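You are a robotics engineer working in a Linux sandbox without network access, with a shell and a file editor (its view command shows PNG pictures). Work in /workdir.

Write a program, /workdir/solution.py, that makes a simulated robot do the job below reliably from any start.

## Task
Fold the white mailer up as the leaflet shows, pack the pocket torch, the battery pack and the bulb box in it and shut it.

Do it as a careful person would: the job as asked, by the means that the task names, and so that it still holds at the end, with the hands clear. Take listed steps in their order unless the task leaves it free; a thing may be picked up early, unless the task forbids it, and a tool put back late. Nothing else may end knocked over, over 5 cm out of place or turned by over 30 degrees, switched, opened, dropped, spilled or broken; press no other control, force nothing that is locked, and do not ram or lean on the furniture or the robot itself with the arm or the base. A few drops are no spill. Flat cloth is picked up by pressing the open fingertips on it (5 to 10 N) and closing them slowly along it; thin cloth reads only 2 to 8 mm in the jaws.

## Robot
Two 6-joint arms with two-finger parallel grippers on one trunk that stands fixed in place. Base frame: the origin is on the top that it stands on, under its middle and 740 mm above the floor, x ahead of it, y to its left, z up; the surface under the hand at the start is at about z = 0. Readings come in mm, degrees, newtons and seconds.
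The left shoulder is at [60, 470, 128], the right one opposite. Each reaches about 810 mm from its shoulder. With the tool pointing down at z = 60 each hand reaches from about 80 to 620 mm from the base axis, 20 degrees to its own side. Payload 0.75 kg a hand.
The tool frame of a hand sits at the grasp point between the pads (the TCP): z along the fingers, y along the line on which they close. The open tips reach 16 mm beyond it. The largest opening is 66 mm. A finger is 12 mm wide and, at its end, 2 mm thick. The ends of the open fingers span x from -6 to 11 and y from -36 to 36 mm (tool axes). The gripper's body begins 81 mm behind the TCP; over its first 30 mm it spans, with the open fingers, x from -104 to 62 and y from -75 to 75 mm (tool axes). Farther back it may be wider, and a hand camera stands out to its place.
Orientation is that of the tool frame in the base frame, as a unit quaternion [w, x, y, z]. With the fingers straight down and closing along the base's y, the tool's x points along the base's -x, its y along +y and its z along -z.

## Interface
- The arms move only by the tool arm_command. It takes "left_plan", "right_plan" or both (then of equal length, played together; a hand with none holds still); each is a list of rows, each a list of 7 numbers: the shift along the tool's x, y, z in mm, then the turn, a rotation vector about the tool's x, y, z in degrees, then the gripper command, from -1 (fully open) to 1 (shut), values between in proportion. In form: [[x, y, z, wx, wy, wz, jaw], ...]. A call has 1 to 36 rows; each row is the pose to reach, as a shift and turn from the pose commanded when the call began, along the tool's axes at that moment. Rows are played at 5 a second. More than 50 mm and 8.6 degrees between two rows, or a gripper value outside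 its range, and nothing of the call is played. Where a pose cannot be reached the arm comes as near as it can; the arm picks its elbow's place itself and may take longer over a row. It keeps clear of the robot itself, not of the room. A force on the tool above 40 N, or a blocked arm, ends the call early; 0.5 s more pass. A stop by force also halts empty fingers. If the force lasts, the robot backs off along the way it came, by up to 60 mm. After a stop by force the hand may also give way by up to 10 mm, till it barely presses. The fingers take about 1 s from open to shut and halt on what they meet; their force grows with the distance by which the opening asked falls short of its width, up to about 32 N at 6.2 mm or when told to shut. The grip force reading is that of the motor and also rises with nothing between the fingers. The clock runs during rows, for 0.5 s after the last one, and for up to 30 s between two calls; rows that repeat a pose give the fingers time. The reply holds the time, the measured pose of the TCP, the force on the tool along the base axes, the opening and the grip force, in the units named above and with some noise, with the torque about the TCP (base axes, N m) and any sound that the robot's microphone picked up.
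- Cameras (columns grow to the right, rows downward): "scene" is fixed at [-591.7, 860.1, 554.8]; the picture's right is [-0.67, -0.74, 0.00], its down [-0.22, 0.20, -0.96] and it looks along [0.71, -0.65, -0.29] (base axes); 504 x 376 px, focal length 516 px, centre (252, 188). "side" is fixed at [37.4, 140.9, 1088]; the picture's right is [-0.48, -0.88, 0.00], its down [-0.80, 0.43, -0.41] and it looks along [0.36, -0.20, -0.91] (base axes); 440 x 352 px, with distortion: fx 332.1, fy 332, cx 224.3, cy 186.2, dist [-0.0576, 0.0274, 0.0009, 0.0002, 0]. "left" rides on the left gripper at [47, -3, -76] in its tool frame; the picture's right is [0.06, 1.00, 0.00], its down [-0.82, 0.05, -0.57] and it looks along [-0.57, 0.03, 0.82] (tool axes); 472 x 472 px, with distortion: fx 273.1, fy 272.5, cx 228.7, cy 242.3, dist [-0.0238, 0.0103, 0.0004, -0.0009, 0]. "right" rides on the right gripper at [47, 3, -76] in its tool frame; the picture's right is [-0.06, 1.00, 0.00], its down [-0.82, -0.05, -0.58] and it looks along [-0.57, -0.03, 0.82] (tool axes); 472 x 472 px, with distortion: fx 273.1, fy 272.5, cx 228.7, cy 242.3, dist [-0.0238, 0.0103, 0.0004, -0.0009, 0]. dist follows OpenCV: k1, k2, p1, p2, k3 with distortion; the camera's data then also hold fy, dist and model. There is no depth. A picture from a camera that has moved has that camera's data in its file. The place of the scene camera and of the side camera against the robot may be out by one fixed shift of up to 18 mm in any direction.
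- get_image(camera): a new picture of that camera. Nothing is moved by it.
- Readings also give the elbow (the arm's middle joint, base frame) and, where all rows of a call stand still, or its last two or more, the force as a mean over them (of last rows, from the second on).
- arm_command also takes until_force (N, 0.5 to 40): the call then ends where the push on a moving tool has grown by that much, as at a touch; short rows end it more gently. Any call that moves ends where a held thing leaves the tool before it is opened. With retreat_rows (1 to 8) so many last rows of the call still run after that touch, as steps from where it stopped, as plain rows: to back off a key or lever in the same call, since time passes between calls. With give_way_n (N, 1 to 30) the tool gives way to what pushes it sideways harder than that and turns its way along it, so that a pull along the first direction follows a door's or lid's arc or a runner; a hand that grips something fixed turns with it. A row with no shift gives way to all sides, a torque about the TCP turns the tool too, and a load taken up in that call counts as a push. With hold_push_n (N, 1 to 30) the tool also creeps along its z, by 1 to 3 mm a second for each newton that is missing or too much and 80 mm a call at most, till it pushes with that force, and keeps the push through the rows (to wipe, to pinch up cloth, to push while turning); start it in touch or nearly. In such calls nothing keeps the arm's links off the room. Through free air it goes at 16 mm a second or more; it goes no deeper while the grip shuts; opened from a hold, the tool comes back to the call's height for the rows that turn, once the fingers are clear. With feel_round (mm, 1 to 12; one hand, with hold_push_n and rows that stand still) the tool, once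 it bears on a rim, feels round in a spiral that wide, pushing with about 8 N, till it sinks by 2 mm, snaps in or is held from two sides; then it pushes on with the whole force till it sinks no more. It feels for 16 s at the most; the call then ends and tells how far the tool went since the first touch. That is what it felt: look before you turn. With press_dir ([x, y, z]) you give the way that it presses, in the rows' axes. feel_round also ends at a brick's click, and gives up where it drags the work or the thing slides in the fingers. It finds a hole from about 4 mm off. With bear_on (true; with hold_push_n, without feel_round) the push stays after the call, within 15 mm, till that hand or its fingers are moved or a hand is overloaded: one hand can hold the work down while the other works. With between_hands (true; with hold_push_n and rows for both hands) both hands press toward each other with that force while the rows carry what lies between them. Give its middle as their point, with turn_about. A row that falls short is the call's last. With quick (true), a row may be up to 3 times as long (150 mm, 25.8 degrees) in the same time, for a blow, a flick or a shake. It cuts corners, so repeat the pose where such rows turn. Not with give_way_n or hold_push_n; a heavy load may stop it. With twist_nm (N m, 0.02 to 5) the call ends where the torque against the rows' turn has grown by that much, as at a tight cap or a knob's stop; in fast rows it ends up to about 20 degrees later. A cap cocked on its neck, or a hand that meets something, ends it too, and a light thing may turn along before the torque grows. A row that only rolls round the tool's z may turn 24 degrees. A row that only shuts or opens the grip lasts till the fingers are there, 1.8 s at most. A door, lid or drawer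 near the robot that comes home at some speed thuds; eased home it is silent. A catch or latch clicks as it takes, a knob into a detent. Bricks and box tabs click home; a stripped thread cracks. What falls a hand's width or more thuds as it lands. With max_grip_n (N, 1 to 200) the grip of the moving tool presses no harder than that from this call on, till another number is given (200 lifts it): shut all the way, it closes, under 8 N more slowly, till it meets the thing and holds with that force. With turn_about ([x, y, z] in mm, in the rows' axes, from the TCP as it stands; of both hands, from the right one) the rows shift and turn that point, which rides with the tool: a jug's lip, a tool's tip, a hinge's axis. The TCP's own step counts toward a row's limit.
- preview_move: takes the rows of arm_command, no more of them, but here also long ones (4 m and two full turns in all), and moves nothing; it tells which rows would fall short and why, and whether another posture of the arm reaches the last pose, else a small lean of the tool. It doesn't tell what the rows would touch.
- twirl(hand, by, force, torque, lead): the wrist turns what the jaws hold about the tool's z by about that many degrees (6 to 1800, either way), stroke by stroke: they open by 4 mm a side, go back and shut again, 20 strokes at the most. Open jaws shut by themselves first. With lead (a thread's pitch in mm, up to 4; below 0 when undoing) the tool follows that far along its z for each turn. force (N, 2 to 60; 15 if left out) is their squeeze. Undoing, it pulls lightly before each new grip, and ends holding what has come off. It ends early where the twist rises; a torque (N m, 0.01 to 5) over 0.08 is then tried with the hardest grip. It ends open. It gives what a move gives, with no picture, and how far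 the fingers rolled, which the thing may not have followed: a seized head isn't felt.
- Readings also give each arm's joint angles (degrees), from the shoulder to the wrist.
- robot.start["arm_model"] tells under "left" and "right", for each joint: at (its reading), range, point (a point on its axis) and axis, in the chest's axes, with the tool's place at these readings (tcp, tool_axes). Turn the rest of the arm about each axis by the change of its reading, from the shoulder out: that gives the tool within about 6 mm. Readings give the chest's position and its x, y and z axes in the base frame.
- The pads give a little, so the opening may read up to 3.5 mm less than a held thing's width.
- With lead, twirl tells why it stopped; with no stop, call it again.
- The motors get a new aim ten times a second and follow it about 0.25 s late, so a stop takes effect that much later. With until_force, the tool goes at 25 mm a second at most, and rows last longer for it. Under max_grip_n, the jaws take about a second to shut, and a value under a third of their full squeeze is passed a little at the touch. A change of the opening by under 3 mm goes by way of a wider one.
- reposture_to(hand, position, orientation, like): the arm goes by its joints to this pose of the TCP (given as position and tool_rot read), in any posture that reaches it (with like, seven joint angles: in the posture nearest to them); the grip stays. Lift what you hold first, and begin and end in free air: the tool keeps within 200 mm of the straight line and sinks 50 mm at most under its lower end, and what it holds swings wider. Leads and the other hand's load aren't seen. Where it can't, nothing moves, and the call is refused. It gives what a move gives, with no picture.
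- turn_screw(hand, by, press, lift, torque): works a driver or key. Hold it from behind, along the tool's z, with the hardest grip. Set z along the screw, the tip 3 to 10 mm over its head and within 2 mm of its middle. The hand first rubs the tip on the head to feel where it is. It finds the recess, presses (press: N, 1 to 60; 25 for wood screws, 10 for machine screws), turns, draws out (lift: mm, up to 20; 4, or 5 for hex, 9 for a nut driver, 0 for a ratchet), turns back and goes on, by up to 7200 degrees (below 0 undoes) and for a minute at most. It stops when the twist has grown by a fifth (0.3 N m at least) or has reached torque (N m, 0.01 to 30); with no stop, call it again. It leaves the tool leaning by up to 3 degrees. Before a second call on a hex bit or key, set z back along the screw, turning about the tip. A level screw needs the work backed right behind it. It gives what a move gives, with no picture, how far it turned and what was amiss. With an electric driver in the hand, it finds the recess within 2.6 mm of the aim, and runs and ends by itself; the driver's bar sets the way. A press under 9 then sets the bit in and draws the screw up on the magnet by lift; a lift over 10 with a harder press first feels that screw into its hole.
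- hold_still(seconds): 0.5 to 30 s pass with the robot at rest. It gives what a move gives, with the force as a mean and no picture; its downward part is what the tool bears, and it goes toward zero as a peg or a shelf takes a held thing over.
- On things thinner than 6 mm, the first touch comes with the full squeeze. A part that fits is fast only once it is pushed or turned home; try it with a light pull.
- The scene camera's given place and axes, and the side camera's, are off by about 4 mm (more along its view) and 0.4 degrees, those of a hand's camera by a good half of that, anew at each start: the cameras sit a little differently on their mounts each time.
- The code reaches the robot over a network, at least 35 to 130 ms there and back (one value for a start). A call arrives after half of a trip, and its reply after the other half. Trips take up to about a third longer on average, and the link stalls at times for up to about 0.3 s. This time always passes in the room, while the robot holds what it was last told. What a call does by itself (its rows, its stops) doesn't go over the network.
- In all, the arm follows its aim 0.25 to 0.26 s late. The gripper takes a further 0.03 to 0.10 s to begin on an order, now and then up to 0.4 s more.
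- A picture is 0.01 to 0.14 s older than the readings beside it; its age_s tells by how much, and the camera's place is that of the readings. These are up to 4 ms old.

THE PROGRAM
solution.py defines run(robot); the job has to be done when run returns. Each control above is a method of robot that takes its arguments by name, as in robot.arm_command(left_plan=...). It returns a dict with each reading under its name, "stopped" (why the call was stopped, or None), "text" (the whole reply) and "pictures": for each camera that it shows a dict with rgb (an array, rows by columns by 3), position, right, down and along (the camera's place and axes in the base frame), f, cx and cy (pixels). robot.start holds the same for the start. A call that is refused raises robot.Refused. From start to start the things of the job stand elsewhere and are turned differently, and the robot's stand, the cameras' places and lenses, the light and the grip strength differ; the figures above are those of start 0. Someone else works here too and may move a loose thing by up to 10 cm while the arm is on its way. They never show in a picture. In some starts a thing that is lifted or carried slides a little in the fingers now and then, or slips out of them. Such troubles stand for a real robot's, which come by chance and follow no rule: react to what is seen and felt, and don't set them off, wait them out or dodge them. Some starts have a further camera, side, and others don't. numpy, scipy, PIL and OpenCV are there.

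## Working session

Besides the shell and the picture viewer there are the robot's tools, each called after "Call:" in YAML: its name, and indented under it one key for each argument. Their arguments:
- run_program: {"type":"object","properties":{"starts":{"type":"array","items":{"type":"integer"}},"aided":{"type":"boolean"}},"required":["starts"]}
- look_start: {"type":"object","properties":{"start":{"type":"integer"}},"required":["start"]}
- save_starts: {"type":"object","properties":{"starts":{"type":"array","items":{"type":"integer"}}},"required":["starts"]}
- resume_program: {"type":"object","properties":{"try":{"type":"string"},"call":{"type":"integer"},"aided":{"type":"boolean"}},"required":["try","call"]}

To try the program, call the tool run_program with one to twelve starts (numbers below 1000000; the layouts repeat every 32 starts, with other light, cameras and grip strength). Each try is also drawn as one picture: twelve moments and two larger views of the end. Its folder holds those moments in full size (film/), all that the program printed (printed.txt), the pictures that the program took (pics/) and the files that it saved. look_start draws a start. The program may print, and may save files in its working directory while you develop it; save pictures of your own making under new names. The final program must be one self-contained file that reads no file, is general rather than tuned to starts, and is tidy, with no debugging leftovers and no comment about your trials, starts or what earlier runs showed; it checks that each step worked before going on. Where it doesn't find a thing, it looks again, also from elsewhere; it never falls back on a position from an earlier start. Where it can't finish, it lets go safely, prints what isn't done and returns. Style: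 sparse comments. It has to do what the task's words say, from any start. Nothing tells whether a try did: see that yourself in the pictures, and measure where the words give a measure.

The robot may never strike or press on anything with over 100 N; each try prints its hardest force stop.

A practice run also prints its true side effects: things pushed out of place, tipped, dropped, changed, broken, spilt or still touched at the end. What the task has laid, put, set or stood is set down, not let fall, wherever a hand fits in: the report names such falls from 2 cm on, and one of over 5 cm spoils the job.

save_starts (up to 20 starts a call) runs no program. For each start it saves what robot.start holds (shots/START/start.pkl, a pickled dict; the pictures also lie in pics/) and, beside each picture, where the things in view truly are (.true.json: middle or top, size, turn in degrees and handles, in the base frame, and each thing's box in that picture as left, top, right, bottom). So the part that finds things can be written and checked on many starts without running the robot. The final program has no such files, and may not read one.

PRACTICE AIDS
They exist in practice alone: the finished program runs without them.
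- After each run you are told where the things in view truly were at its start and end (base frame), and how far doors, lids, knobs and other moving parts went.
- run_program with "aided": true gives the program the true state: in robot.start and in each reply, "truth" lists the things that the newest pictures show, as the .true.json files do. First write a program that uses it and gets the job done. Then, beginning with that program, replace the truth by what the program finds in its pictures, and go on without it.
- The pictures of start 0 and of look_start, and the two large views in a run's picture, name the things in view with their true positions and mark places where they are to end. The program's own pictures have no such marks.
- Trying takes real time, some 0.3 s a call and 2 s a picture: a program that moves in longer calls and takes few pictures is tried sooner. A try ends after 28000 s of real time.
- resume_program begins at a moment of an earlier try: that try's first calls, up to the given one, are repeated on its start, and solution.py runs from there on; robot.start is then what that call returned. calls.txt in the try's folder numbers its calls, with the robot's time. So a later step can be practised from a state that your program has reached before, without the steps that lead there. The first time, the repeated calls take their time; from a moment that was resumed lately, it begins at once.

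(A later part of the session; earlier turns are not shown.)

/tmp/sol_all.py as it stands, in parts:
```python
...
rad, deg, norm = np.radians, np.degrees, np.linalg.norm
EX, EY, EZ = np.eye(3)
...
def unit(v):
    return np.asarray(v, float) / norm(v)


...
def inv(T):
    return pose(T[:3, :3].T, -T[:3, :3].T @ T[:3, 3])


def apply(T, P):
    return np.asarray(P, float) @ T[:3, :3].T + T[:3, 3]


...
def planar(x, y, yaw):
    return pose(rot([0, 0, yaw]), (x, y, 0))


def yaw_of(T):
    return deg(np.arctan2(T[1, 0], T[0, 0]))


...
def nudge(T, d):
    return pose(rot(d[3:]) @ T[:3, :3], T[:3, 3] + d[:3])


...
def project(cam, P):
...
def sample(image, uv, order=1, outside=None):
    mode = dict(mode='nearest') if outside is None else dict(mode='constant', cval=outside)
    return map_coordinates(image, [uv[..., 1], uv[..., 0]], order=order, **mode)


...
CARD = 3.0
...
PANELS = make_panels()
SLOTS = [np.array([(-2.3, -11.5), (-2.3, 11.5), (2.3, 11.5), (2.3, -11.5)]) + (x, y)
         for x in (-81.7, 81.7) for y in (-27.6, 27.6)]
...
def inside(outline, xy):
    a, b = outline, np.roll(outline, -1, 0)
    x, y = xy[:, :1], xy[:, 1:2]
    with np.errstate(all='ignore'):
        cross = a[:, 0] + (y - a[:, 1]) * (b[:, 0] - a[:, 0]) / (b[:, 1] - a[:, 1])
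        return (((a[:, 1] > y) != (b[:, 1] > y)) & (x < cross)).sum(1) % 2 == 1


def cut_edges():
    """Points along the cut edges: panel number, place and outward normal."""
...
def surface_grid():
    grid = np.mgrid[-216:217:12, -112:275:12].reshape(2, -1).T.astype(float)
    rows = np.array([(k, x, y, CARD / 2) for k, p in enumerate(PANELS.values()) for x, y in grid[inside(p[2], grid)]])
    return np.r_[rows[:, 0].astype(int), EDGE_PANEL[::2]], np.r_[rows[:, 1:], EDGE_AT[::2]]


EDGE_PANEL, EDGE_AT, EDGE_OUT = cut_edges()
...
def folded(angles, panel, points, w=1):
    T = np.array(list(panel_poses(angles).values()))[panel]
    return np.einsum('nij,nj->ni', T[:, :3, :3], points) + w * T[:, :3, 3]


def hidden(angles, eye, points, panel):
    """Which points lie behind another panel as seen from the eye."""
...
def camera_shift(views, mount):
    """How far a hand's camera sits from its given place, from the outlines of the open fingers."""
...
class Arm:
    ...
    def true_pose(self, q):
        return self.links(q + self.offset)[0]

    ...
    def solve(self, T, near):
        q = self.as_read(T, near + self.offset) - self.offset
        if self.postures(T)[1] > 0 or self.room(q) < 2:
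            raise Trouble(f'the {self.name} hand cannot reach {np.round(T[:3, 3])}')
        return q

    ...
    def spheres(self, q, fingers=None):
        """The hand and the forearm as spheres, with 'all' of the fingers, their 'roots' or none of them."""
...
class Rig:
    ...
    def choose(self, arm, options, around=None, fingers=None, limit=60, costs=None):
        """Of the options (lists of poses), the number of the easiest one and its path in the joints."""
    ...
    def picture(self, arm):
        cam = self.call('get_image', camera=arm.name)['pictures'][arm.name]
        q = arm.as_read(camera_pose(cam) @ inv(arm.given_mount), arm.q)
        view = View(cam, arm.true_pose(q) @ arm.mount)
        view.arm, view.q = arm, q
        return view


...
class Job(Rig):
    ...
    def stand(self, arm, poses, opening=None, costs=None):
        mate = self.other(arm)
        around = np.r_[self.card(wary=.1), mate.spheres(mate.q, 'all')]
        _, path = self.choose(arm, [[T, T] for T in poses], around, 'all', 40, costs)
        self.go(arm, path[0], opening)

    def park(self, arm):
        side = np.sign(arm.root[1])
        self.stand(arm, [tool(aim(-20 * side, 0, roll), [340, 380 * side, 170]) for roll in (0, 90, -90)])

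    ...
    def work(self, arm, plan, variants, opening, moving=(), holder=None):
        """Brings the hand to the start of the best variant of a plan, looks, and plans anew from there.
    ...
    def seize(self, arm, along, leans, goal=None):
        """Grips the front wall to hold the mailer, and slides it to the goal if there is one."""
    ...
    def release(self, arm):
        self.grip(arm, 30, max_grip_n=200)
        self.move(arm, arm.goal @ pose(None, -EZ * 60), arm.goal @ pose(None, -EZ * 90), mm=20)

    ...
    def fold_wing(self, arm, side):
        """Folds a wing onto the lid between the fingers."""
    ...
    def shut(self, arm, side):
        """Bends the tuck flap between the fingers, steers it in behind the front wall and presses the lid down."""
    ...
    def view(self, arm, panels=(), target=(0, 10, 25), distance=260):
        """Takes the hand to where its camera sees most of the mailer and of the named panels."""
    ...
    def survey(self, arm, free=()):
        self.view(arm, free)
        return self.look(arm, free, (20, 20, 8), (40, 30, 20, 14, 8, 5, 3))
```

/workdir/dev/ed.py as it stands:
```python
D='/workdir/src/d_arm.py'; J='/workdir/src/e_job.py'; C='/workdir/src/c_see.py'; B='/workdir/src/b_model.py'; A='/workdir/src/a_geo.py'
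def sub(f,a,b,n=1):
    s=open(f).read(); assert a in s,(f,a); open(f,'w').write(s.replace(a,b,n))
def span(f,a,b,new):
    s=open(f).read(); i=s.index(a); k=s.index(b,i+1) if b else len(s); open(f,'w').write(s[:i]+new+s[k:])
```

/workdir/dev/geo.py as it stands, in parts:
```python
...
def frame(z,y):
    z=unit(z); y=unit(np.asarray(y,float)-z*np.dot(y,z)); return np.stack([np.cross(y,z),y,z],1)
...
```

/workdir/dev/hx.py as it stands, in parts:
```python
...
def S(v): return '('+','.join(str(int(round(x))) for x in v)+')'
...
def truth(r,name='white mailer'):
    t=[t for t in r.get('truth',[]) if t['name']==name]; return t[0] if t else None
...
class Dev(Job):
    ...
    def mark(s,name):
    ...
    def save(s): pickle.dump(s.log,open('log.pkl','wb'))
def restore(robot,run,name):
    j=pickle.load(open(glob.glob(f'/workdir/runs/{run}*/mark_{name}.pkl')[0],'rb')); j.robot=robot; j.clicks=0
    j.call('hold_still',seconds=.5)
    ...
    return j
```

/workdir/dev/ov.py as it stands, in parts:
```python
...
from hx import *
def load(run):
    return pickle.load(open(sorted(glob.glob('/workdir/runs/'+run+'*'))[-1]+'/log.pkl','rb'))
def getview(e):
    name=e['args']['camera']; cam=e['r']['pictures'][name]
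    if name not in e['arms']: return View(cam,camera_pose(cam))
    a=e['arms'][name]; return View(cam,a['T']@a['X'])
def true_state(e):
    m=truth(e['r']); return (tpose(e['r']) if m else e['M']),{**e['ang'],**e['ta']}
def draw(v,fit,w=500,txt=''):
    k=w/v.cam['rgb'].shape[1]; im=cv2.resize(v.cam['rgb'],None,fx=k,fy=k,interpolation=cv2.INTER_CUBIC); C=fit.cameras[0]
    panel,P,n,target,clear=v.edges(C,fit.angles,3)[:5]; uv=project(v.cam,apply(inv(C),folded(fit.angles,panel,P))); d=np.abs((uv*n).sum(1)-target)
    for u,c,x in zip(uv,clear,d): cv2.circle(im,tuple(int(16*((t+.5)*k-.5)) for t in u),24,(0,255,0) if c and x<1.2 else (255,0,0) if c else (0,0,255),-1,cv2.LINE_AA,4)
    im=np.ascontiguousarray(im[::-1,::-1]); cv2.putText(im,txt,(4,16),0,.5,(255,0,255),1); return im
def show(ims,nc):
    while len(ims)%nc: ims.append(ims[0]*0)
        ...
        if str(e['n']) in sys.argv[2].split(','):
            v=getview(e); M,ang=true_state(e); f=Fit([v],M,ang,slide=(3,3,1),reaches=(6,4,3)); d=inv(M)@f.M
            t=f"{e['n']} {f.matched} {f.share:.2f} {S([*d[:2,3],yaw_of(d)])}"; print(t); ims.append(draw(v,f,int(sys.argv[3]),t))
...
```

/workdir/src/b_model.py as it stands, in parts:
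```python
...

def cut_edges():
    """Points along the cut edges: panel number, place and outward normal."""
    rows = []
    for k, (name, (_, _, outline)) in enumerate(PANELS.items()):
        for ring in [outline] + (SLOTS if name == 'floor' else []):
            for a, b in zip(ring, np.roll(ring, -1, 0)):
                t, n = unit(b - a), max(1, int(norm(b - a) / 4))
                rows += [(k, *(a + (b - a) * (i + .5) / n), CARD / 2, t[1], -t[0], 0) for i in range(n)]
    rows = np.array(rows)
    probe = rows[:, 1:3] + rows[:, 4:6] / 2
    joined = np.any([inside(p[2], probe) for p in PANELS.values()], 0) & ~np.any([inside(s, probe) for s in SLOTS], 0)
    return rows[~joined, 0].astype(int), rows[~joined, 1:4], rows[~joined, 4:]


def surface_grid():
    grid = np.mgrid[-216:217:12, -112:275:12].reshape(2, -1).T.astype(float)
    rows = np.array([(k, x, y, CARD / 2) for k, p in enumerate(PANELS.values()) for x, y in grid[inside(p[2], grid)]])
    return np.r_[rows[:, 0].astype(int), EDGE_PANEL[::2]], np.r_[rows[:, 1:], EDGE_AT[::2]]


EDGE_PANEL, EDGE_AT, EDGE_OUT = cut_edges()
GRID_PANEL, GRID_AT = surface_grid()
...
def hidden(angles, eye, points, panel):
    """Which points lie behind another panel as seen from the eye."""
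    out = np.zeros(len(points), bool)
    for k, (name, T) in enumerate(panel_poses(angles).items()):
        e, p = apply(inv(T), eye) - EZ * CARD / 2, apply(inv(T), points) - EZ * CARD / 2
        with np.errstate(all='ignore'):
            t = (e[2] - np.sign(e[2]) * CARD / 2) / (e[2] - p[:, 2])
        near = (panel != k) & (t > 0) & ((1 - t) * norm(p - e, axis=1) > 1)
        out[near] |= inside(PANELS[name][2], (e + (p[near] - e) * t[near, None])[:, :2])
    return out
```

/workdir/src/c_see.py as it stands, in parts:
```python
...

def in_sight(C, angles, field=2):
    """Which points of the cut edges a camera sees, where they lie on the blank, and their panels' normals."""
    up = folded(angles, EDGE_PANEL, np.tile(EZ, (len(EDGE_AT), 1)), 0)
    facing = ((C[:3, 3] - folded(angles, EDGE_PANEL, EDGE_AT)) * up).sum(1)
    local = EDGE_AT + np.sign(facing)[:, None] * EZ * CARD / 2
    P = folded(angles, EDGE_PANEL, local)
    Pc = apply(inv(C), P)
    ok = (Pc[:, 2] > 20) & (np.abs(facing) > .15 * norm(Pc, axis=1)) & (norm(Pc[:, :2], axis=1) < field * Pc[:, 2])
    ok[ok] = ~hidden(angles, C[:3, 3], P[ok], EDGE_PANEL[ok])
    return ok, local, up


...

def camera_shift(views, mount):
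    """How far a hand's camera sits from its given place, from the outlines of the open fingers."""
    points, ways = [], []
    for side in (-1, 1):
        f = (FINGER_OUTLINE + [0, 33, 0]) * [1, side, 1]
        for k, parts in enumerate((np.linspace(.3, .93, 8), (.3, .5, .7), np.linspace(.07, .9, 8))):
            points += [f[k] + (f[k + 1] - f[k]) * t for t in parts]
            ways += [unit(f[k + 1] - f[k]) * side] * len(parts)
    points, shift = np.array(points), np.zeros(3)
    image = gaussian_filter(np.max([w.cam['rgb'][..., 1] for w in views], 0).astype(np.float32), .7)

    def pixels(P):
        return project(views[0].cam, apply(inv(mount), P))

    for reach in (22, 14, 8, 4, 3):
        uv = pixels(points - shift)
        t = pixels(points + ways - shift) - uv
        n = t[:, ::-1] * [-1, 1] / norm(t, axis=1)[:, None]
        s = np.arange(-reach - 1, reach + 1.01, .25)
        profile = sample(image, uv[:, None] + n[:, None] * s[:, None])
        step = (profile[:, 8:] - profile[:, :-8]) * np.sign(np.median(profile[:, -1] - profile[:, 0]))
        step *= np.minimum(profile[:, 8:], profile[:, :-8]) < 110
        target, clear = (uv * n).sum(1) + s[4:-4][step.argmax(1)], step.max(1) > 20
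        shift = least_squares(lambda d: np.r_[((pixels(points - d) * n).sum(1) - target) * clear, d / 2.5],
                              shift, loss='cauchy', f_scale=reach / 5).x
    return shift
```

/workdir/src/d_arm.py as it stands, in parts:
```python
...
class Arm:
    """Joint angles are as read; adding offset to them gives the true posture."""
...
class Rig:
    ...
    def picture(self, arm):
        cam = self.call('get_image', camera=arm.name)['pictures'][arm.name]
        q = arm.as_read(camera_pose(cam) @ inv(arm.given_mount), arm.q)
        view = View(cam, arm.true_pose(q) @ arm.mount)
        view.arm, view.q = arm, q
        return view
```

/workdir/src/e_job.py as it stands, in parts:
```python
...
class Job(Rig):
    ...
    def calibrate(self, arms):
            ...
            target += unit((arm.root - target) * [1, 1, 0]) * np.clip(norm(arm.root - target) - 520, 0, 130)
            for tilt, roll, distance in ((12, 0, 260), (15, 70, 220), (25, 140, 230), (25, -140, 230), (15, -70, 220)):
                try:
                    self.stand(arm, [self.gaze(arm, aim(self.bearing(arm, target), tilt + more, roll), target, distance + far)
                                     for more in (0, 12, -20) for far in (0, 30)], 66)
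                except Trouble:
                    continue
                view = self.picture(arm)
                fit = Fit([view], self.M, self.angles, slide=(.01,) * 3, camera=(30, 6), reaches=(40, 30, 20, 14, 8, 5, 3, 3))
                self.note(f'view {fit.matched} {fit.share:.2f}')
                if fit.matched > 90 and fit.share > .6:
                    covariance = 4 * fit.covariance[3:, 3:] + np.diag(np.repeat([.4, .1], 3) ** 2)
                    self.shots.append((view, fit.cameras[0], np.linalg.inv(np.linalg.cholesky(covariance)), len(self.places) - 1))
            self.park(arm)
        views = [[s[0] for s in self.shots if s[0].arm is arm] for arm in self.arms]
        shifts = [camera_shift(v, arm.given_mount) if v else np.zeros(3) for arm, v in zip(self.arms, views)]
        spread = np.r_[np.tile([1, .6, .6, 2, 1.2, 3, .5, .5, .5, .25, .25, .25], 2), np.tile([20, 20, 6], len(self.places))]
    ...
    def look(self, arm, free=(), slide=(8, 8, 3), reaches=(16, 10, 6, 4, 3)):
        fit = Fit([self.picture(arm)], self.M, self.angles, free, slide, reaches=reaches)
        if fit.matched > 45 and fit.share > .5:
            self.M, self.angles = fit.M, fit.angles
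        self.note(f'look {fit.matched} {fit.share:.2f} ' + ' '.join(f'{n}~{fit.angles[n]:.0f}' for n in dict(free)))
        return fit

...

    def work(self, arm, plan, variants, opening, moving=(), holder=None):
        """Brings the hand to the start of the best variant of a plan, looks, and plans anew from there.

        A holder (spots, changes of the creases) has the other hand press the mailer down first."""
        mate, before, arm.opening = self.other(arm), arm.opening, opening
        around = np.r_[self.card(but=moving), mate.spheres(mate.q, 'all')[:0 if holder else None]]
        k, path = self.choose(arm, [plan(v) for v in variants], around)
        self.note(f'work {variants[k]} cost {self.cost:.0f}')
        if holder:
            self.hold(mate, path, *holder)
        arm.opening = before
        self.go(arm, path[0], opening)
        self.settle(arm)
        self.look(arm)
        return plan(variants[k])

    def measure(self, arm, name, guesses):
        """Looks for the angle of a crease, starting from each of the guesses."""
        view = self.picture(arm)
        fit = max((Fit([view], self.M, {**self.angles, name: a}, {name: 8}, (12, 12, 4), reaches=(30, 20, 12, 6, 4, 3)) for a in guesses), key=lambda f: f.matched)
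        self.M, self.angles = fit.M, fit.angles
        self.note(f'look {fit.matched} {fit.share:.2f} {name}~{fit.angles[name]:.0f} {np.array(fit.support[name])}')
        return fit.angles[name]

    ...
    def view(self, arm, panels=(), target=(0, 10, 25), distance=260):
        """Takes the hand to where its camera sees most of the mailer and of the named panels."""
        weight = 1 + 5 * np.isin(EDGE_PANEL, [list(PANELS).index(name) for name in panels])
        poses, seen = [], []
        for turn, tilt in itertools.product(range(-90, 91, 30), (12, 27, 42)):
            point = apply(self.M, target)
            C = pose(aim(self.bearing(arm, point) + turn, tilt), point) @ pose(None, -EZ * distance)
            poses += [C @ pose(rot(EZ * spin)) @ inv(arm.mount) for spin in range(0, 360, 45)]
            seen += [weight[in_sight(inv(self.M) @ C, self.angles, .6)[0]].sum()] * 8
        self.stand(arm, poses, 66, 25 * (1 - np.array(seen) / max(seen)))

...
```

View /workdir/pics/a.png

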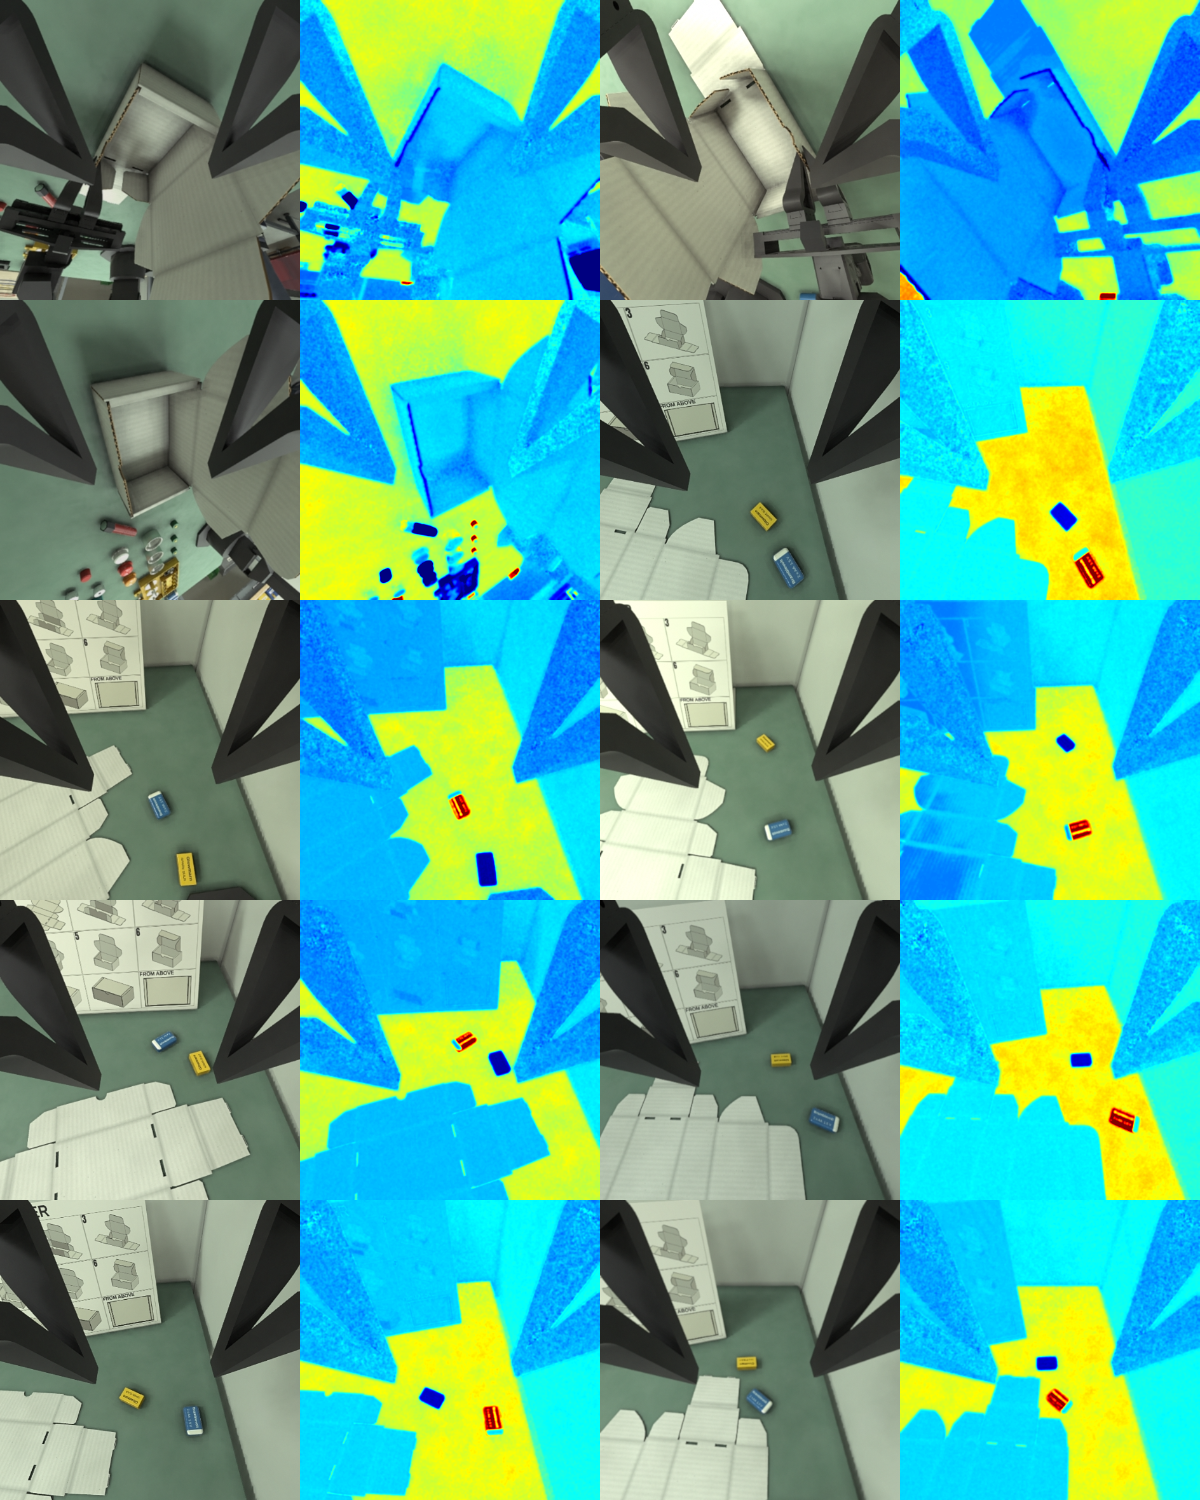

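```bash
cd /workdir/dev; cp -r ../src /tmp/src_old; python3 - <<'E'
from ed import *
span(B,"def cut_edges():","def surface_grid():",'''def panel_edges():
    """Points along the panels' edges: panel number, place, outward normal and whether the edge is cut."""
    rows = []
    for k, (name, (_, _, outline)) in enumerate(PANELS.items()):
        for ring in [outline] + (SLOTS if name == 'floor' else []):
            for a, b in zip(ring, np.roll(ring, -1, 0)):
                t, n = unit(b - a), max(1, int(norm(b - a) / 4))
                rows += [(k, *(a + (b - a) * (i + .5) / n), CARD / 2, t[1], -t[0], 0) for i in range(n)]
    rows = np.array(rows)
    probe = rows[:, 1:3] + rows[:, 4:6] / 2
    cut = ~np.any([inside(p[2], probe) for p in PANELS.values()], 0) | np.any([inside(s, probe) for s in SLOTS], 0)
    keep = cut | (np.arange(len(cut)) % 2 == 0)
    return rows[keep, 0].astype(int), rows[keep, 1:4], rows[keep, 4:], cut[keep]


''')
sub(B,"EDGE_PANEL, EDGE_AT, EDGE_OUT = cut_edges()","EDGE_PANEL, EDGE_AT, EDGE_OUT, EDGE_CUT = panel_edges()")
span(C,"def in_sight(","def camera_shift(",'''FACE, OUTLINE, FLUTES = range(3)


def in_sight(eye, angles):
    """Marks that can be seen from the eye: number of the edge point, kind, offset from it and the way across."""
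    P, out = folded(angles, EDGE_PANEL, EDGE_AT), folded(angles, EDGE_PANEL, EDGE_OUT, 0)
    up = folded(angles, EDGE_PANEL, np.tile(EZ, (len(P), 1)), 0)
    ray = (P - eye) / norm(P - eye, axis=1)[:, None]
    across = np.cross(ray, np.cross(up, out))
    across *= (np.sign((across * out).sum(1)) / (norm(across, axis=1) + 1e-9))[:, None]
    facing = -(ray * up).sum(1)
    half = CARD / 2 * np.where(EDGE_CUT, np.abs((across * up).sum(1)), 1)[:, None]
    offsets = np.array([np.sign(facing)[:, None] * up * CARD / 2, across * half, 0 * P])
    past = P + across * (half + 2.5) - eye
    ground = eye - past * (eye[2] / np.minimum(past[:, 2], -1e-3))[:, None]
    open_cut = EDGE_CUT & ~hidden(angles, eye, P + offsets[FACE] + out, EDGE_PANEL)
    kind, i = np.nonzero([open_cut & (np.abs(facing) > .15) & (up[:, 2] * facing > .15),
                          (norm(ground, axis=1) < 420) & ~hidden(angles, eye, ground, -1),
                          open_cut & ((ray * out).sum(1) < -.45)])
    return i, kind, offsets[kind, i], across[i]


class View:
    """A picture with the camera's pose in the base frame."""

    def __init__(self, cam, C):
        self.cam, self.C = cam, C
        rgb = cam['rgb'].astype(np.float32)
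        soft = cv2.GaussianBlur(rgb, (0, 0), 1)
        dark = ((soft.max(2) < 95) & (soft[..., 1] < 1.17 * soft[..., 0] + 4)).astype(np.uint8)
        block = np.ones((11, 11), np.uint8)
        self.robot = cv2.dilate(cv2.morphologyEx(dark, cv2.MORPH_OPEN, block), block)
        green = gaussian_filter(np.log((rgb[..., 1] + 8) / (rgb[..., 0] + 8)), .8)
        counts, levels = np.histogram(green[soft[..., 1] > 60], np.arange(.06, .36, .01))
        counts = gaussian_filter(counts.astype(float), 1.5)
        peaks = np.flatnonzero((counts >= np.roll(counts, 1)) & (counts >= np.roll(counts, -1)) & (counts > 800))
        self.green = green - (levels[peaks[-1]] + .005 if len(peaks) else .21)
        self.table = np.clip(1 + self.green / .15, 0, 1)
        self.maps = -gaussian_filter(rgb[..., 0], .7) / 60, self.table * 1.3, np.clip(-self.green - .17, 0, .3) * 6

    def edges(self, C, angles, reach):
        """Seeks each mark across its edge; gives point, kind, way across, place found and whether it is clear."""
        i, kind, offset, across = in_sight(C[:3, 3], angles)
        P = folded(angles, EDGE_PANEL[i], EDGE_AT[i])
        base, uv, ahead = (project(self.cam, apply(inv(C), P + d)) for d in (0, offset, offset + across))
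        n = (ahead - uv) / (norm(ahead - uv, axis=1)[:, None] + 1e-9)
        ok = (apply(inv(C), P)[:, 2] > 20) & (sample(self.robot, uv, 0, 1) == 0)
        i, kind, base, uv, n = (a[ok] for a in (i, kind, base, uv, n))
        s = np.arange(-reach - 3.5, reach + 3.51, .5)
        line, beside = uv[:, None] + n[:, None] * s[:, None], n[:, None, ::-1] * [1.5, -1.5]
        profile = np.zeros(line.shape[:2])
        for k, image in enumerate(self.maps):
            profile[kind == k] = np.mean([sample(image, (line + d * beside)[kind == k]) for d in (-1, 0, 1)], 0)

        def at(d):
            return profile[:, 7 + d:len(s) - 7 + d]

        ridge = (at(-2) + at(0) + at(2)) / 3 - (at(-7) + at(7)) / 2
        score = np.choose(kind[:, None], [at(2) - at(-2), (at(2) + at(4) - at(-2) - at(-4)) / 2, ridge])
        score *= sample(self.robot, line, 0, 1)[:, 7:-7] == 0
        s = s[7:-7]
        j = ((np.minimum(score, 1) + .2 * score) * (1 - .5 * (s / reach) ** 2)).argmax(1).clip(1, len(s) - 2)
        a, b, c = (score[np.arange(len(j)), j + k] for k in (-1, 0, 1))
        found = s[j] + .5 * np.clip((a - c) / (2 * (a - 2 * b + c) - 1e-6), -1, 1)
        return i, kind, n, (base * n).sum(1) + found, (b > .37) & (a > 0) & (c > 0)


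class Fit:
    """Fits the mailer's place, the free creases (name: spread in degrees) and small camera errors to a view."""

    def __init__(self, view, M, angles, free=(), slide=(8, 8, 3), camera=(.8, .25), reaches=(16, 10, 6, 4, 3)):
        free = dict(free)
        spread = np.r_[slide, list(free.values()), np.repeat(camera, 3)]
        x = np.zeros(len(spread))

        def state(x):
            v = x * spread
            place = M @ planar(*v[:3])
            bent = {**angles, **{name: angles.get(name, 0) + d for name, d in zip(free, v[3:])}}
            return place, bent, nudge(inv(place) @ view.C, v[-6:])

        def errors(x):
            _, bent, C = state(x)
            return (project(view.cam, apply(inv(C), folded(bent, EDGE_PANEL[i], EDGE_AT[i]))) * n).sum(1) - target

        for reach in reaches:
            _, bent, C = state(x)
            i, kind, n, target, clear = view.edges(C, bent, reach)
            for _ in range(3):
                r = errors(x)
                J = np.stack([(errors(x + 1e-3 * e) - r) * 1e3 for e in np.eye(len(x))], 1)
                weight = clear / (1 + (4 * r / reach) ** 2) * (2 / reach) ** 2 * np.where(kind == FACE, 1, .5)
                A = J.T @ (J * weight[:, None]) + np.eye(len(x))
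                x = x - np.linalg.solve(A, J.T @ (weight * r) + x)
        self.M, self.angles, self.camera = state(x)
        self.covariance = np.linalg.inv(A) * np.outer(spread, spread)
        self.doubt = dict(zip(free, np.sqrt(np.diag(self.covariance))[3:]))
        matched, sure = clear & (np.abs(errors(x)) < 1.6), kind != FACE
        self.matched, self.share = matched.sum(), (matched & sure).sum() / max(1, sure.sum())
        self.support = {name: ((matched & sure)[EDGE_PANEL[i] == k].sum(), sure[EDGE_PANEL[i] == k].sum())
                        for k, name in enumerate(PANELS)}


''')
sub(J,"Fit([view], self.M, self.angles, slide","Fit(view, self.M, self.angles, slide")
sub(J,"fit.cameras[0]","fit.camera")
sub(J,"Fit([self.picture(arm)],","Fit(self.picture(arm),")
sub(J,"Fit([view], self.M, {**","Fit(view, self.M, {**")
span(J,"            seen += [weight[","        self.stand(arm, poses, 66, 25",'''            i, kind, *_ = in_sight(apply(inv(self.M), C[:3, 3]), self.angles)
            P = apply(inv(C) @ self.M, folded(self.angles, EDGE_PANEL[i], EDGE_AT[i]))
            seen += [weight[i][(kind != FACE) & (norm(P[:, :2], axis=1) < .6 * P[:, 2])].sum()] * 8
''')
span('ov.py',"C=fit.cameras[0]","    im=np.asc",'''C=fit.camera
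    i,kind,n,target,clear=v.edges(C,fit.angles,3); uv=project(v.cam,apply(inv(C),folded(fit.angles,EDGE_PANEL[i],EDGE_AT[i]))); d=np.abs((uv*n).sum(1)-target)
    for u,c,x,kk,nn in zip(uv,clear,d,kind,n):
        if kk or (c and x<1.6): cv2.circle(im,tuple(int(16*((t+.5)*k-.5)) for t in u+nn*[-3,2,0][kk]),22,[(0,255,255),(0,255,0),(255,255,0)][kk] if c and x<1.6 else (255,0,0) if c else (0,0,255),-1,cv2.LINE_AA,4)
''')
sub('ov.py',"Fit([v],","Fit(v,")
E
cat sol.py; time python3 ov.py 038 226,271,286,347,365,376 500 3
```

```text
from build import source
open('/tmp/sol_all.py','w').write(source()); exec(compile(source(),'/tmp/sol_all.py','exec'))
226 197 0.81 (-1,-2,-1)
271 80 0.71 (0,0,0)
286 252 0.82 (-2,1,-1)
347 73 0.44 (-1,2,0)
365 130 0.86 (-2,-1,-1)
376 107 0.78 (-1,-1,1)
real	0m1.149s
user	0m1.137s
sys	0m0.125s
```

View /workdir/pics/a.png

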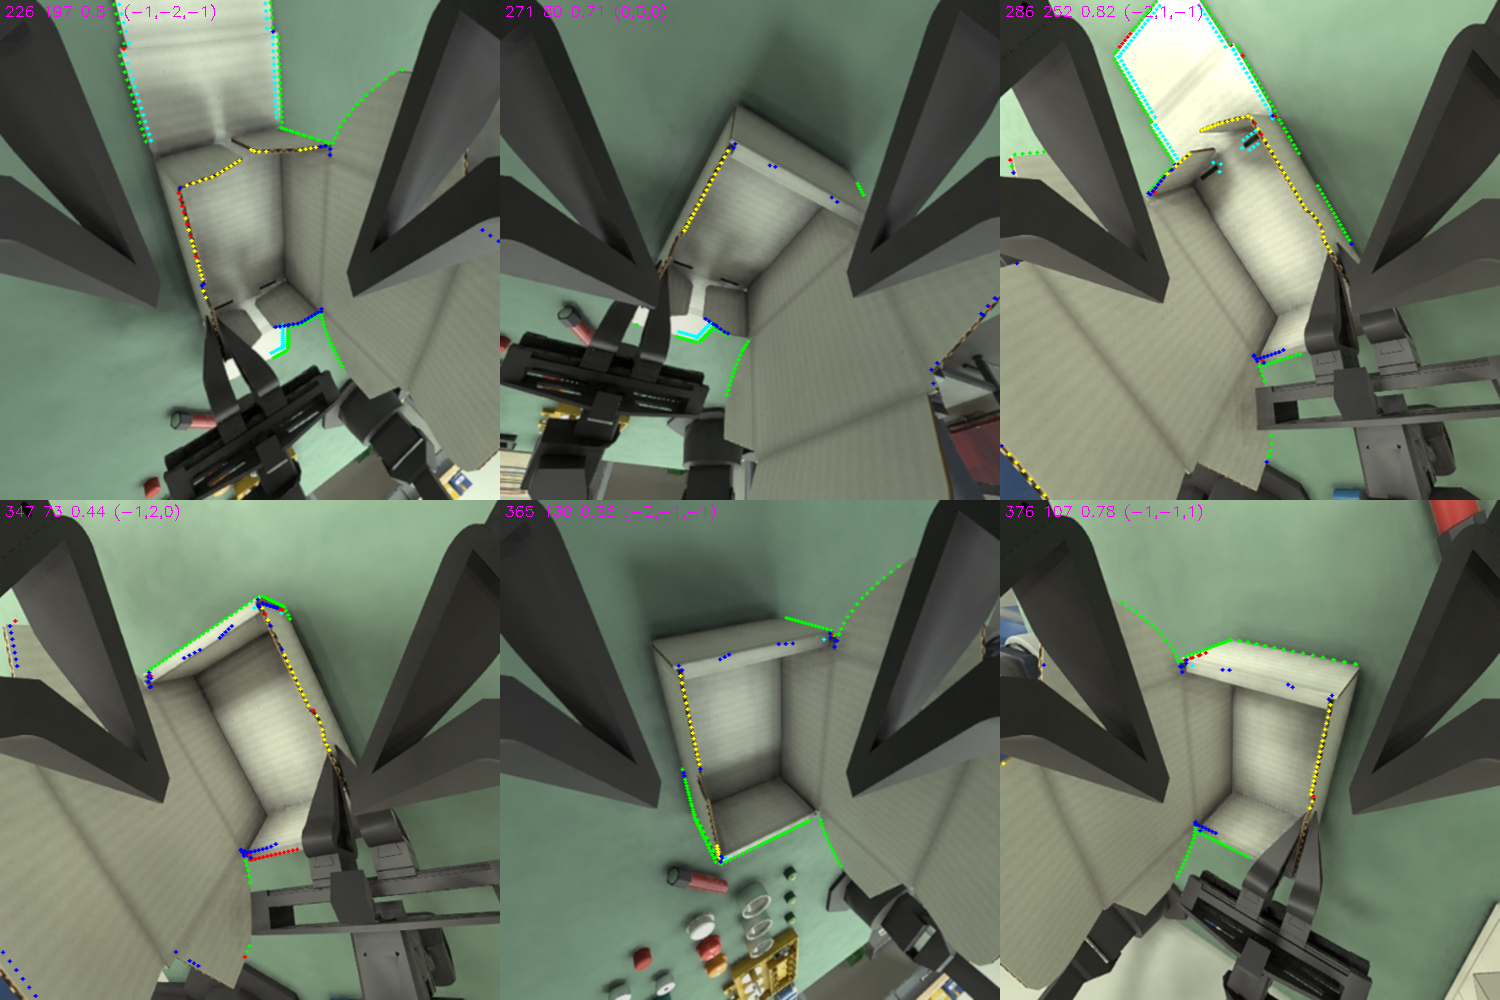

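```bash
cd /workdir/dev; python3 - <<'E'
from ed import *
sub(B,"t = (e[2] - np.sign(e[2]) * CARD / 2) / (e[2] - p[:, 2])","t = e[2] / (e[2] - p[:, 2])")
sub(B,"norm(p - e, axis=1) > 1)","norm(p - e, axis=1) > .5)")
span(C,"    def __init__(self, cam, C):","        green = gaussian",'''    def __init__(self, cam, C, spheres=None):
        self.cam, self.C = cam, C
        rgb = cam['rgb'].astype(np.float32)
        soft = cv2.GaussianBlur(rgb, (0, 0), 1)
        dark = ((soft.max(2) < 105) & (soft[..., 1] < 1.17 * soft[..., 0] + 4)).astype(np.uint8)
        block = np.ones((9, 9), np.uint8)
        if spheres is not None:
            v, u = np.mgrid[2:rgb.shape[0]:4, 2:rgb.shape[1]:4]
            rays = np.dstack([(u - cam['cx']) / cam['f'], (v - cam['cy']) / cam['f'], np.ones(u.shape)])
            centres = apply(inv(C), spheres[:, :3])
            beyond = (centres ** 2).sum(1) - (spheres[:, 3] * 1.15 + 6) ** 2
            near = (rays @ centres[beyond > 0].T > norm(rays, axis=2)[..., None] * np.sqrt(beyond[beyond > 0])).any(2)
            dark &= cv2.resize(near.astype(np.uint8), dark.shape[::-1])
        self.robot = cv2.dilate(cv2.morphologyEx(dark, cv2.MORPH_OPEN, block), block)
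''')
sub(D,"view = View(cam, arm.true_pose(q) @ arm.mount)","view = View(cam, arm.true_pose(q) @ arm.mount, np.concatenate([a.spheres(a.q, 'all') for a in self.arms]))")
sub('ov.py',"a=e['arms'][name]; return View(cam,a['T']@a['X'])","""a=e['arms'][name]; sp=[]
    for h,b in e['arms'].items():
        x=ARMS[h]; x.offset=b['off']; x.opening=b['width']; sp.append(x.spheres(b['q'],'all'))
    return View(cam,a['T']@a['X'],np.concatenate(sp))""")
sub('ov.py',"def load(","ST=pickle.load(open('/workdir/shots/2/start.pkl','rb')); ARMS={h:Arm(ST,h) for h in ('left','right')}\ndef load(")
sub('ov.py',"    i,kind,n,target,clear=v","    im[cv2.resize(v.robot,im.shape[1::-1])>0]//=np.array([1,2,1],np.uint8)\n    i,kind,n,target,clear=v")
sub(J,"def work(self, arm, plan, variants, opening, moving=(), holder=None):","def work(self, arm, plan, variants, opening, moving=(), holder=None, fingers=None):")
sub(J,"for v in variants], around)","for v in variants], around, fingers)")
E
python3 ov.py 038 226,271,365,376,356,382,315,242 375 4
cat > /tmp/t2.py <<'E'
import sys; sys.path.insert(0,'/workdir/dev')
from ov import *
for run in sys.argv[1:]:
  for e in load(run):
    if e['name']=='get_image' and e['args']['camera'] in e['arms'] and truth(e['r']):
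        v=getview(e); M,ang=true_state(e); o=f"{run} {e['n']} {e['args']['camera'][0]} {e['tag'][:14]:14s} t{truth(e['r'])['tilt']}"
        for d0 in ((0,0,0),(7,-6,3),(-7,6,-3)):
            f=Fit(v,M@planar(*d0),ang); d=inv(M)@f.M; o+=f" | {f.matched} {f.share:.2f} {S([*d[:2,3],yaw_of(d)])}"
        print(o,np.sqrt(np.diag(f.covariance))[:3])
E
python3 /tmp/t2.py 038
```

```text
226 219 0.80 (-1,-1,-1)
242 98 0.72 (-1,2,0)
271 122 0.64 (-1,0,0)
315 80 0.62 (-2,-1,-1)
356 71 0.88 (1,0,0)
365 150 0.81 (-2,-1,-1)
376 103 0.71 (-1,-1,1)
382 68 0.65 (0,-2,0)
038 219 r work (np.int64 t0 | 262 0.74 (-3,-1,-1) | 261 0.74 (-3,-1,-1) | 261 0.73 (-3,-1,-1) [0.9 1.3 0.3]
038 226 r upright done   t0 | 214 0.78 (-1,-2,-1) | 213 0.77 (-1,-2,-1) | 214 0.78 (-1,-2,-1) [1.  1.2 0.3]
038 230 r work 1 cost 29 t0 | 65 0.76 (-2,0,-1) | 4 0.04 (7,0,1) | 22 0.22 (-2,12,-2) [1.5 4.3 1.6]
038 237 r prised 61.3    t0 | 71 0.69 (-2,0,-1) | 71 0.69 (-2,0,-1) | 71 0.70 (-2,0,-1) [1.  1.7 0.4]
038 242 r work (0, 90, 0 t0 | 102 0.77 (-1,2,0) | 99 0.74 (-1,2,0) | 100 0.77 (-2,3,0) [0.9 1.7 0.4]
038 271 r side done      t0 | 122 0.64 (-2,-1,0) | 122 0.64 (-1,-1,0) | 123 0.65 (-2,0,0) [1.  1.2 0.3]
038 281 r work (-45, -1) t0 | 77 0.57 (-1,1,-1) | 79 0.57 (-1,0,-1) | 80 0.62 (-2,1,-1) [1.9 1.  0.3]
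038 286 l seized 3.6     t0 | 223 0.81 (-2,1,-1) | 222 0.80 (-2,1,-1) | 224 0.81 (-2,1,-1) [1.1 1.1 0.3]
038 290 l work -1 cost 2 t0 | 50 0.83 (-1,-2,1) | 50 0.80 (-1,-3,1) | 51 0.80 (-1,-1,1) [1.  1.8 0.4]
038 297 l prised 44.2    t0 | 69 0.82 (-2,-1,1) | 69 0.82 (-1,-2,1) | 69 0.82 (-2,-1,1) [1.1 1.7 0.4]
038 302 l work -1 cost 2 t0 | 73 0.75 (0,-1,1) | 54 0.57 (3,-2,1) | 69 0.73 (0,0,1) [1.  1.6 0.4]
038 309 l prised 60.1    t0 | 75 0.61 (0,0,0) | 79 0.61 (0,-1,1) | 77 0.61 (-1,0,0) [1.1 1.7 0.4]
038 315 l work (0, -90,  t0 | 80 0.56 (-3,-2,0) | 76 0.51 (-3,-3,0) | 89 0.66 (-3,-1,-1) [1.1 1.7 0.5]
038 347 l side done      t1 | 71 0.44 (-1,3,1) | 78 0.48 (-1,2,1) | 70 0.44 (-1,3,1) [1.3 1.2 0.4]
038 356 r work (-45, -1) t0 | 73 0.88 (3,0,-1) | 66 0.73 (8,0,0) | 69 0.86 (-4,0,-1) [5.3 1.1 0.3]
038 365 r carried        t0 | 150 0.81 (-2,-1,-1) | 150 0.81 (-2,-1,-1) | 150 0.81 (-2,-1,-1) [1.1 1.2 0.3]
038 372 r work (-45, -1) t0 | 85 0.92 (-2,0,-1) | 77 0.76 (7,0,-1) | 85 0.92 (-2,0,-1) [1.2 1.  0.3]
038 376 l seized 2.1     t0 | 102 0.70 (-1,-1,1) | 101 0.70 (-1,-1,1) | 105 0.72 (-1,-1,1) [1.1 1.3 0.4]
038 382 l work (0, 90, n t1 | 68 0.64 (0,-3,-1) | 68 0.65 (1,-3,0) | 69 0.64 (-1,-4,-1) [1.8 2.1 0.8]
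```

View /workdir/pics/a.png

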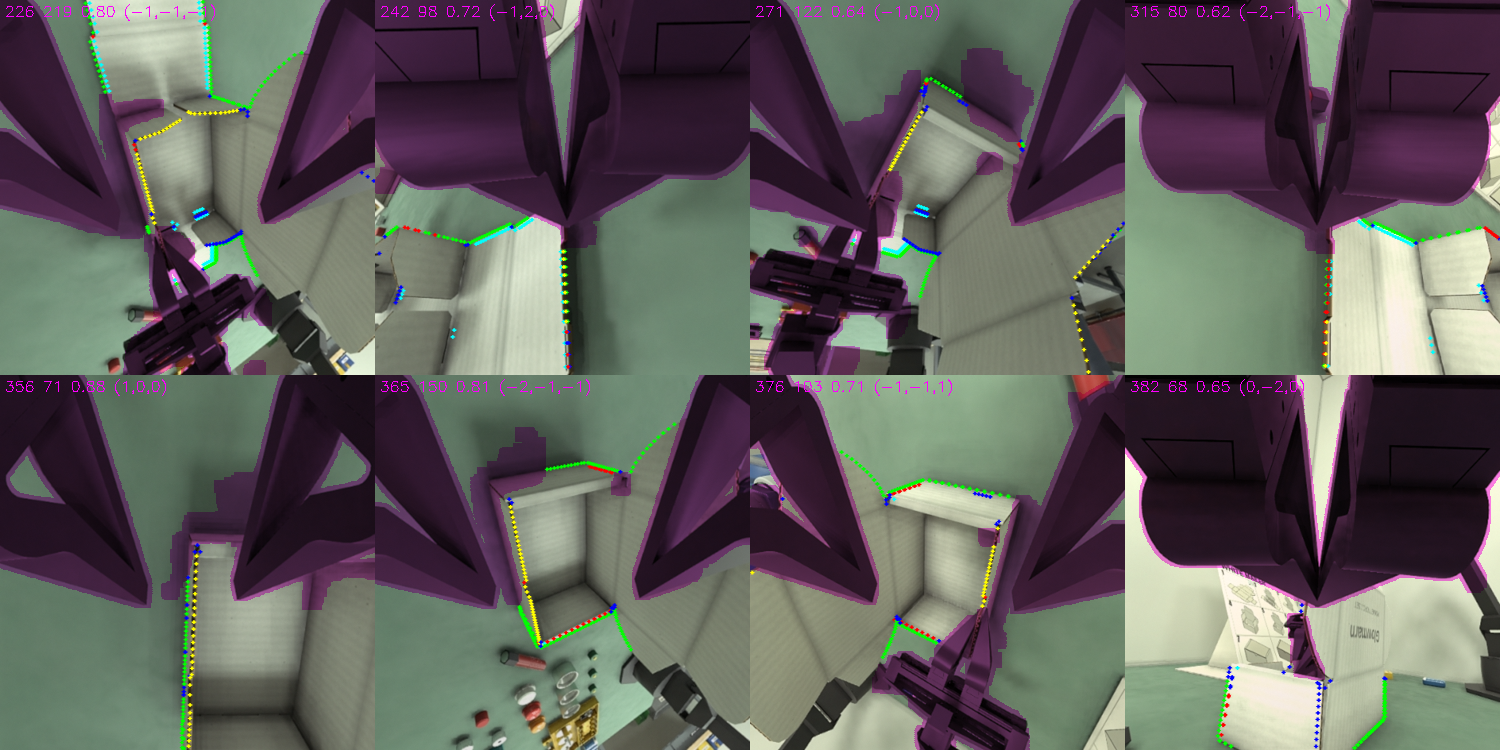

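```bash
cd /workdir/dev; python3 - <<'E'
from ed import *
span(C,"    def __init__(self, cam, C, spheres=None):","        green = gaussian",'''    def __init__(self, cam, C):
        self.cam, self.C = cam, C
        rgb = cam['rgb'].astype(np.float32)
        soft = cv2.GaussianBlur(rgb, (0, 0), 1)
''')
sub(C,"        self.maps = ",'''        light = np.percentile(np.r_[soft[..., 1][self.table > .7], 130], 70)
        block = np.ones((9, 9), np.uint8)
        dark = ((soft.max(2) < .6 * light) & (self.table < .55)).astype(np.uint8)
        self.robot = cv2.dilate(cv2.morphologyEx(dark, cv2.MORPH_OPEN, block), block)
        self.maps = ''')
sub(C,"(half + 2.5)","(half + .6)")
sub(D,", np.concatenate([a.spheres(a.q, 'all') for a in self.arms]))",")")
span('ov.py',"a=e['arms'][name]; sp=[]","def true_state","a=e['arms'][name]; return View(cam,a['T']@a['X'])\n")
sub(J,"fit.matched > 45 and fit.share > .5","fit.matched > 40 and fit.share > .55")
E
python3 ov.py 038 226,271,365,376,356,382,315,242 375 4 | tr '\n' ';'
cat > x2.py <<'E'
from hx import *
def run(robot):
    j=restore(robot,'038','sides'); L,R=j.arms
    try:
        j.survey(R,{'lid':15,'tuck':10}); j.seize(R,-25,(-15,-30)); j.survey(L,{'lid':10}); j.fold_wing(L,1); j.park(L); j.release(R); j.park(R)
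        j.survey(L,{'lid':10,'wing+':10}); j.seize(L,25,(15,30)); j.survey(R,{'lid':10}); j.fold_wing(R,-1); j.survey(R,{'lid':10,'wing-':10,'tuck':10}); j.mark('wings')
        j.shut(R,-1); j.park(L); j.park(R); j.survey(R)
    finally: j.save()
E
WHY=22 TOP=1 python3 fk.py x2 2 'shut,wing,ear,turn,push,eas,pin,roll' | cut -c1-170
```

```text
226 242 0.80 (-1,-2,-1);242 99 0.60 (-1,1,0);271 181 0.75 (-2,0,0);315 90 0.65 (-3,-1,-1);356 88 0.78 (-1,0,0);365 193 0.88 (-2,-1,-1);376 140 0.81 (-1,-1,1);382 68 0.74 (0,-2,0);369 work (-30, -1) cost 2:
375 seized 66.0: r(-25,-52,42) e(0,0,0) F(2,-4,1)
377 work (0, 90, np.int64(15)) cost 6:
      1 fast 2 room 36 q5 59 clear -4 at 4/5 sph0 -4 vs (72,6,144) q(51,29,73,8,66,-48)
402 work (15, -1) cost 39:
408 seized 66.3: l(25,-52,42) e(0,0,0) F(-1,-3,0)
411 work (0, -90, np.int64(-15)) cost 17:
MARK wings 433 clock [71.8]
      7 fast 10 room 34 q5 20 clear -20 at 21/22 sph4 -20 vs (-22,-52,182) q(68,0,107,6,24,-38)Traceback (most recent call last):
  File "/workdir/dev/fk.py", line 23, in <module>
    f=Fake(int(sys.argv[2])); t=time.time(); importlib.import_module(sys.argv[1]).run(f); print('time',round(f.t),'cpu',round(time.time()-t))
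                                             ~~~~~~~~~~~~~~~~~~~~~~~~~~~~~~~~~~~~~~~~^^^
  File "/workdir/dev/x2.py", line 7, in run
    j.shut(R,-1); j.park(L); j.park(R); j.survey(R)
    ~~~~~~^^^^^^
  File "/tmp/sol_all.py", line 1031, in shut
    poses = self.sweep(arm, track, ['lid', 'tuck', 'wing+', 'wing-'], leans=-side * np.array([0, 15, 30, 45]))
  File "/tmp/sol_all.py", line 858, in sweep
    return self.work(arm, plan, list(itertools.product(turns, rolls, leans)), abs(track[0][3]), moving, holder)
           ~~~~~~~~~^^^^^^^^^^^^^^^^^^^^^^^^^^^^^^^^^^^^^^^^^^^^^^^^^^^^^^^^^^^^^^^^^^^^^^^^^^^^^^^^^^^^^^^^^^^
  File "/tmp/sol_all.py", line 808, in work
    k, path = self.choose(arm, [plan(v) for v in variants], around, fingers)
              ~~~~~~~~~~~^^^^^^^^^^^^^^^^^^^^^^^^^^^^^^^^^^^^^^^^^^^^^^^^^^^
  File "/workdir/dev/hx.py", line 45, in choose
    try: return super().choose(arm,options,around,fingers,limit,costs)
                ~~~~~~~~~~~~~~^^^^^^^^^^^^^^^^^^^^^^^^^^^^^^^^^^^^^^^^
  File "/tmp/sol_all.py", line 552, in choose
    raise Trouble(f'the {arm.name} hand has no way to work at {np.round(options[0][-1][:3, 3])}')
sol.Trouble: the right hand has no way to work at [369.  -4.  71.]
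```

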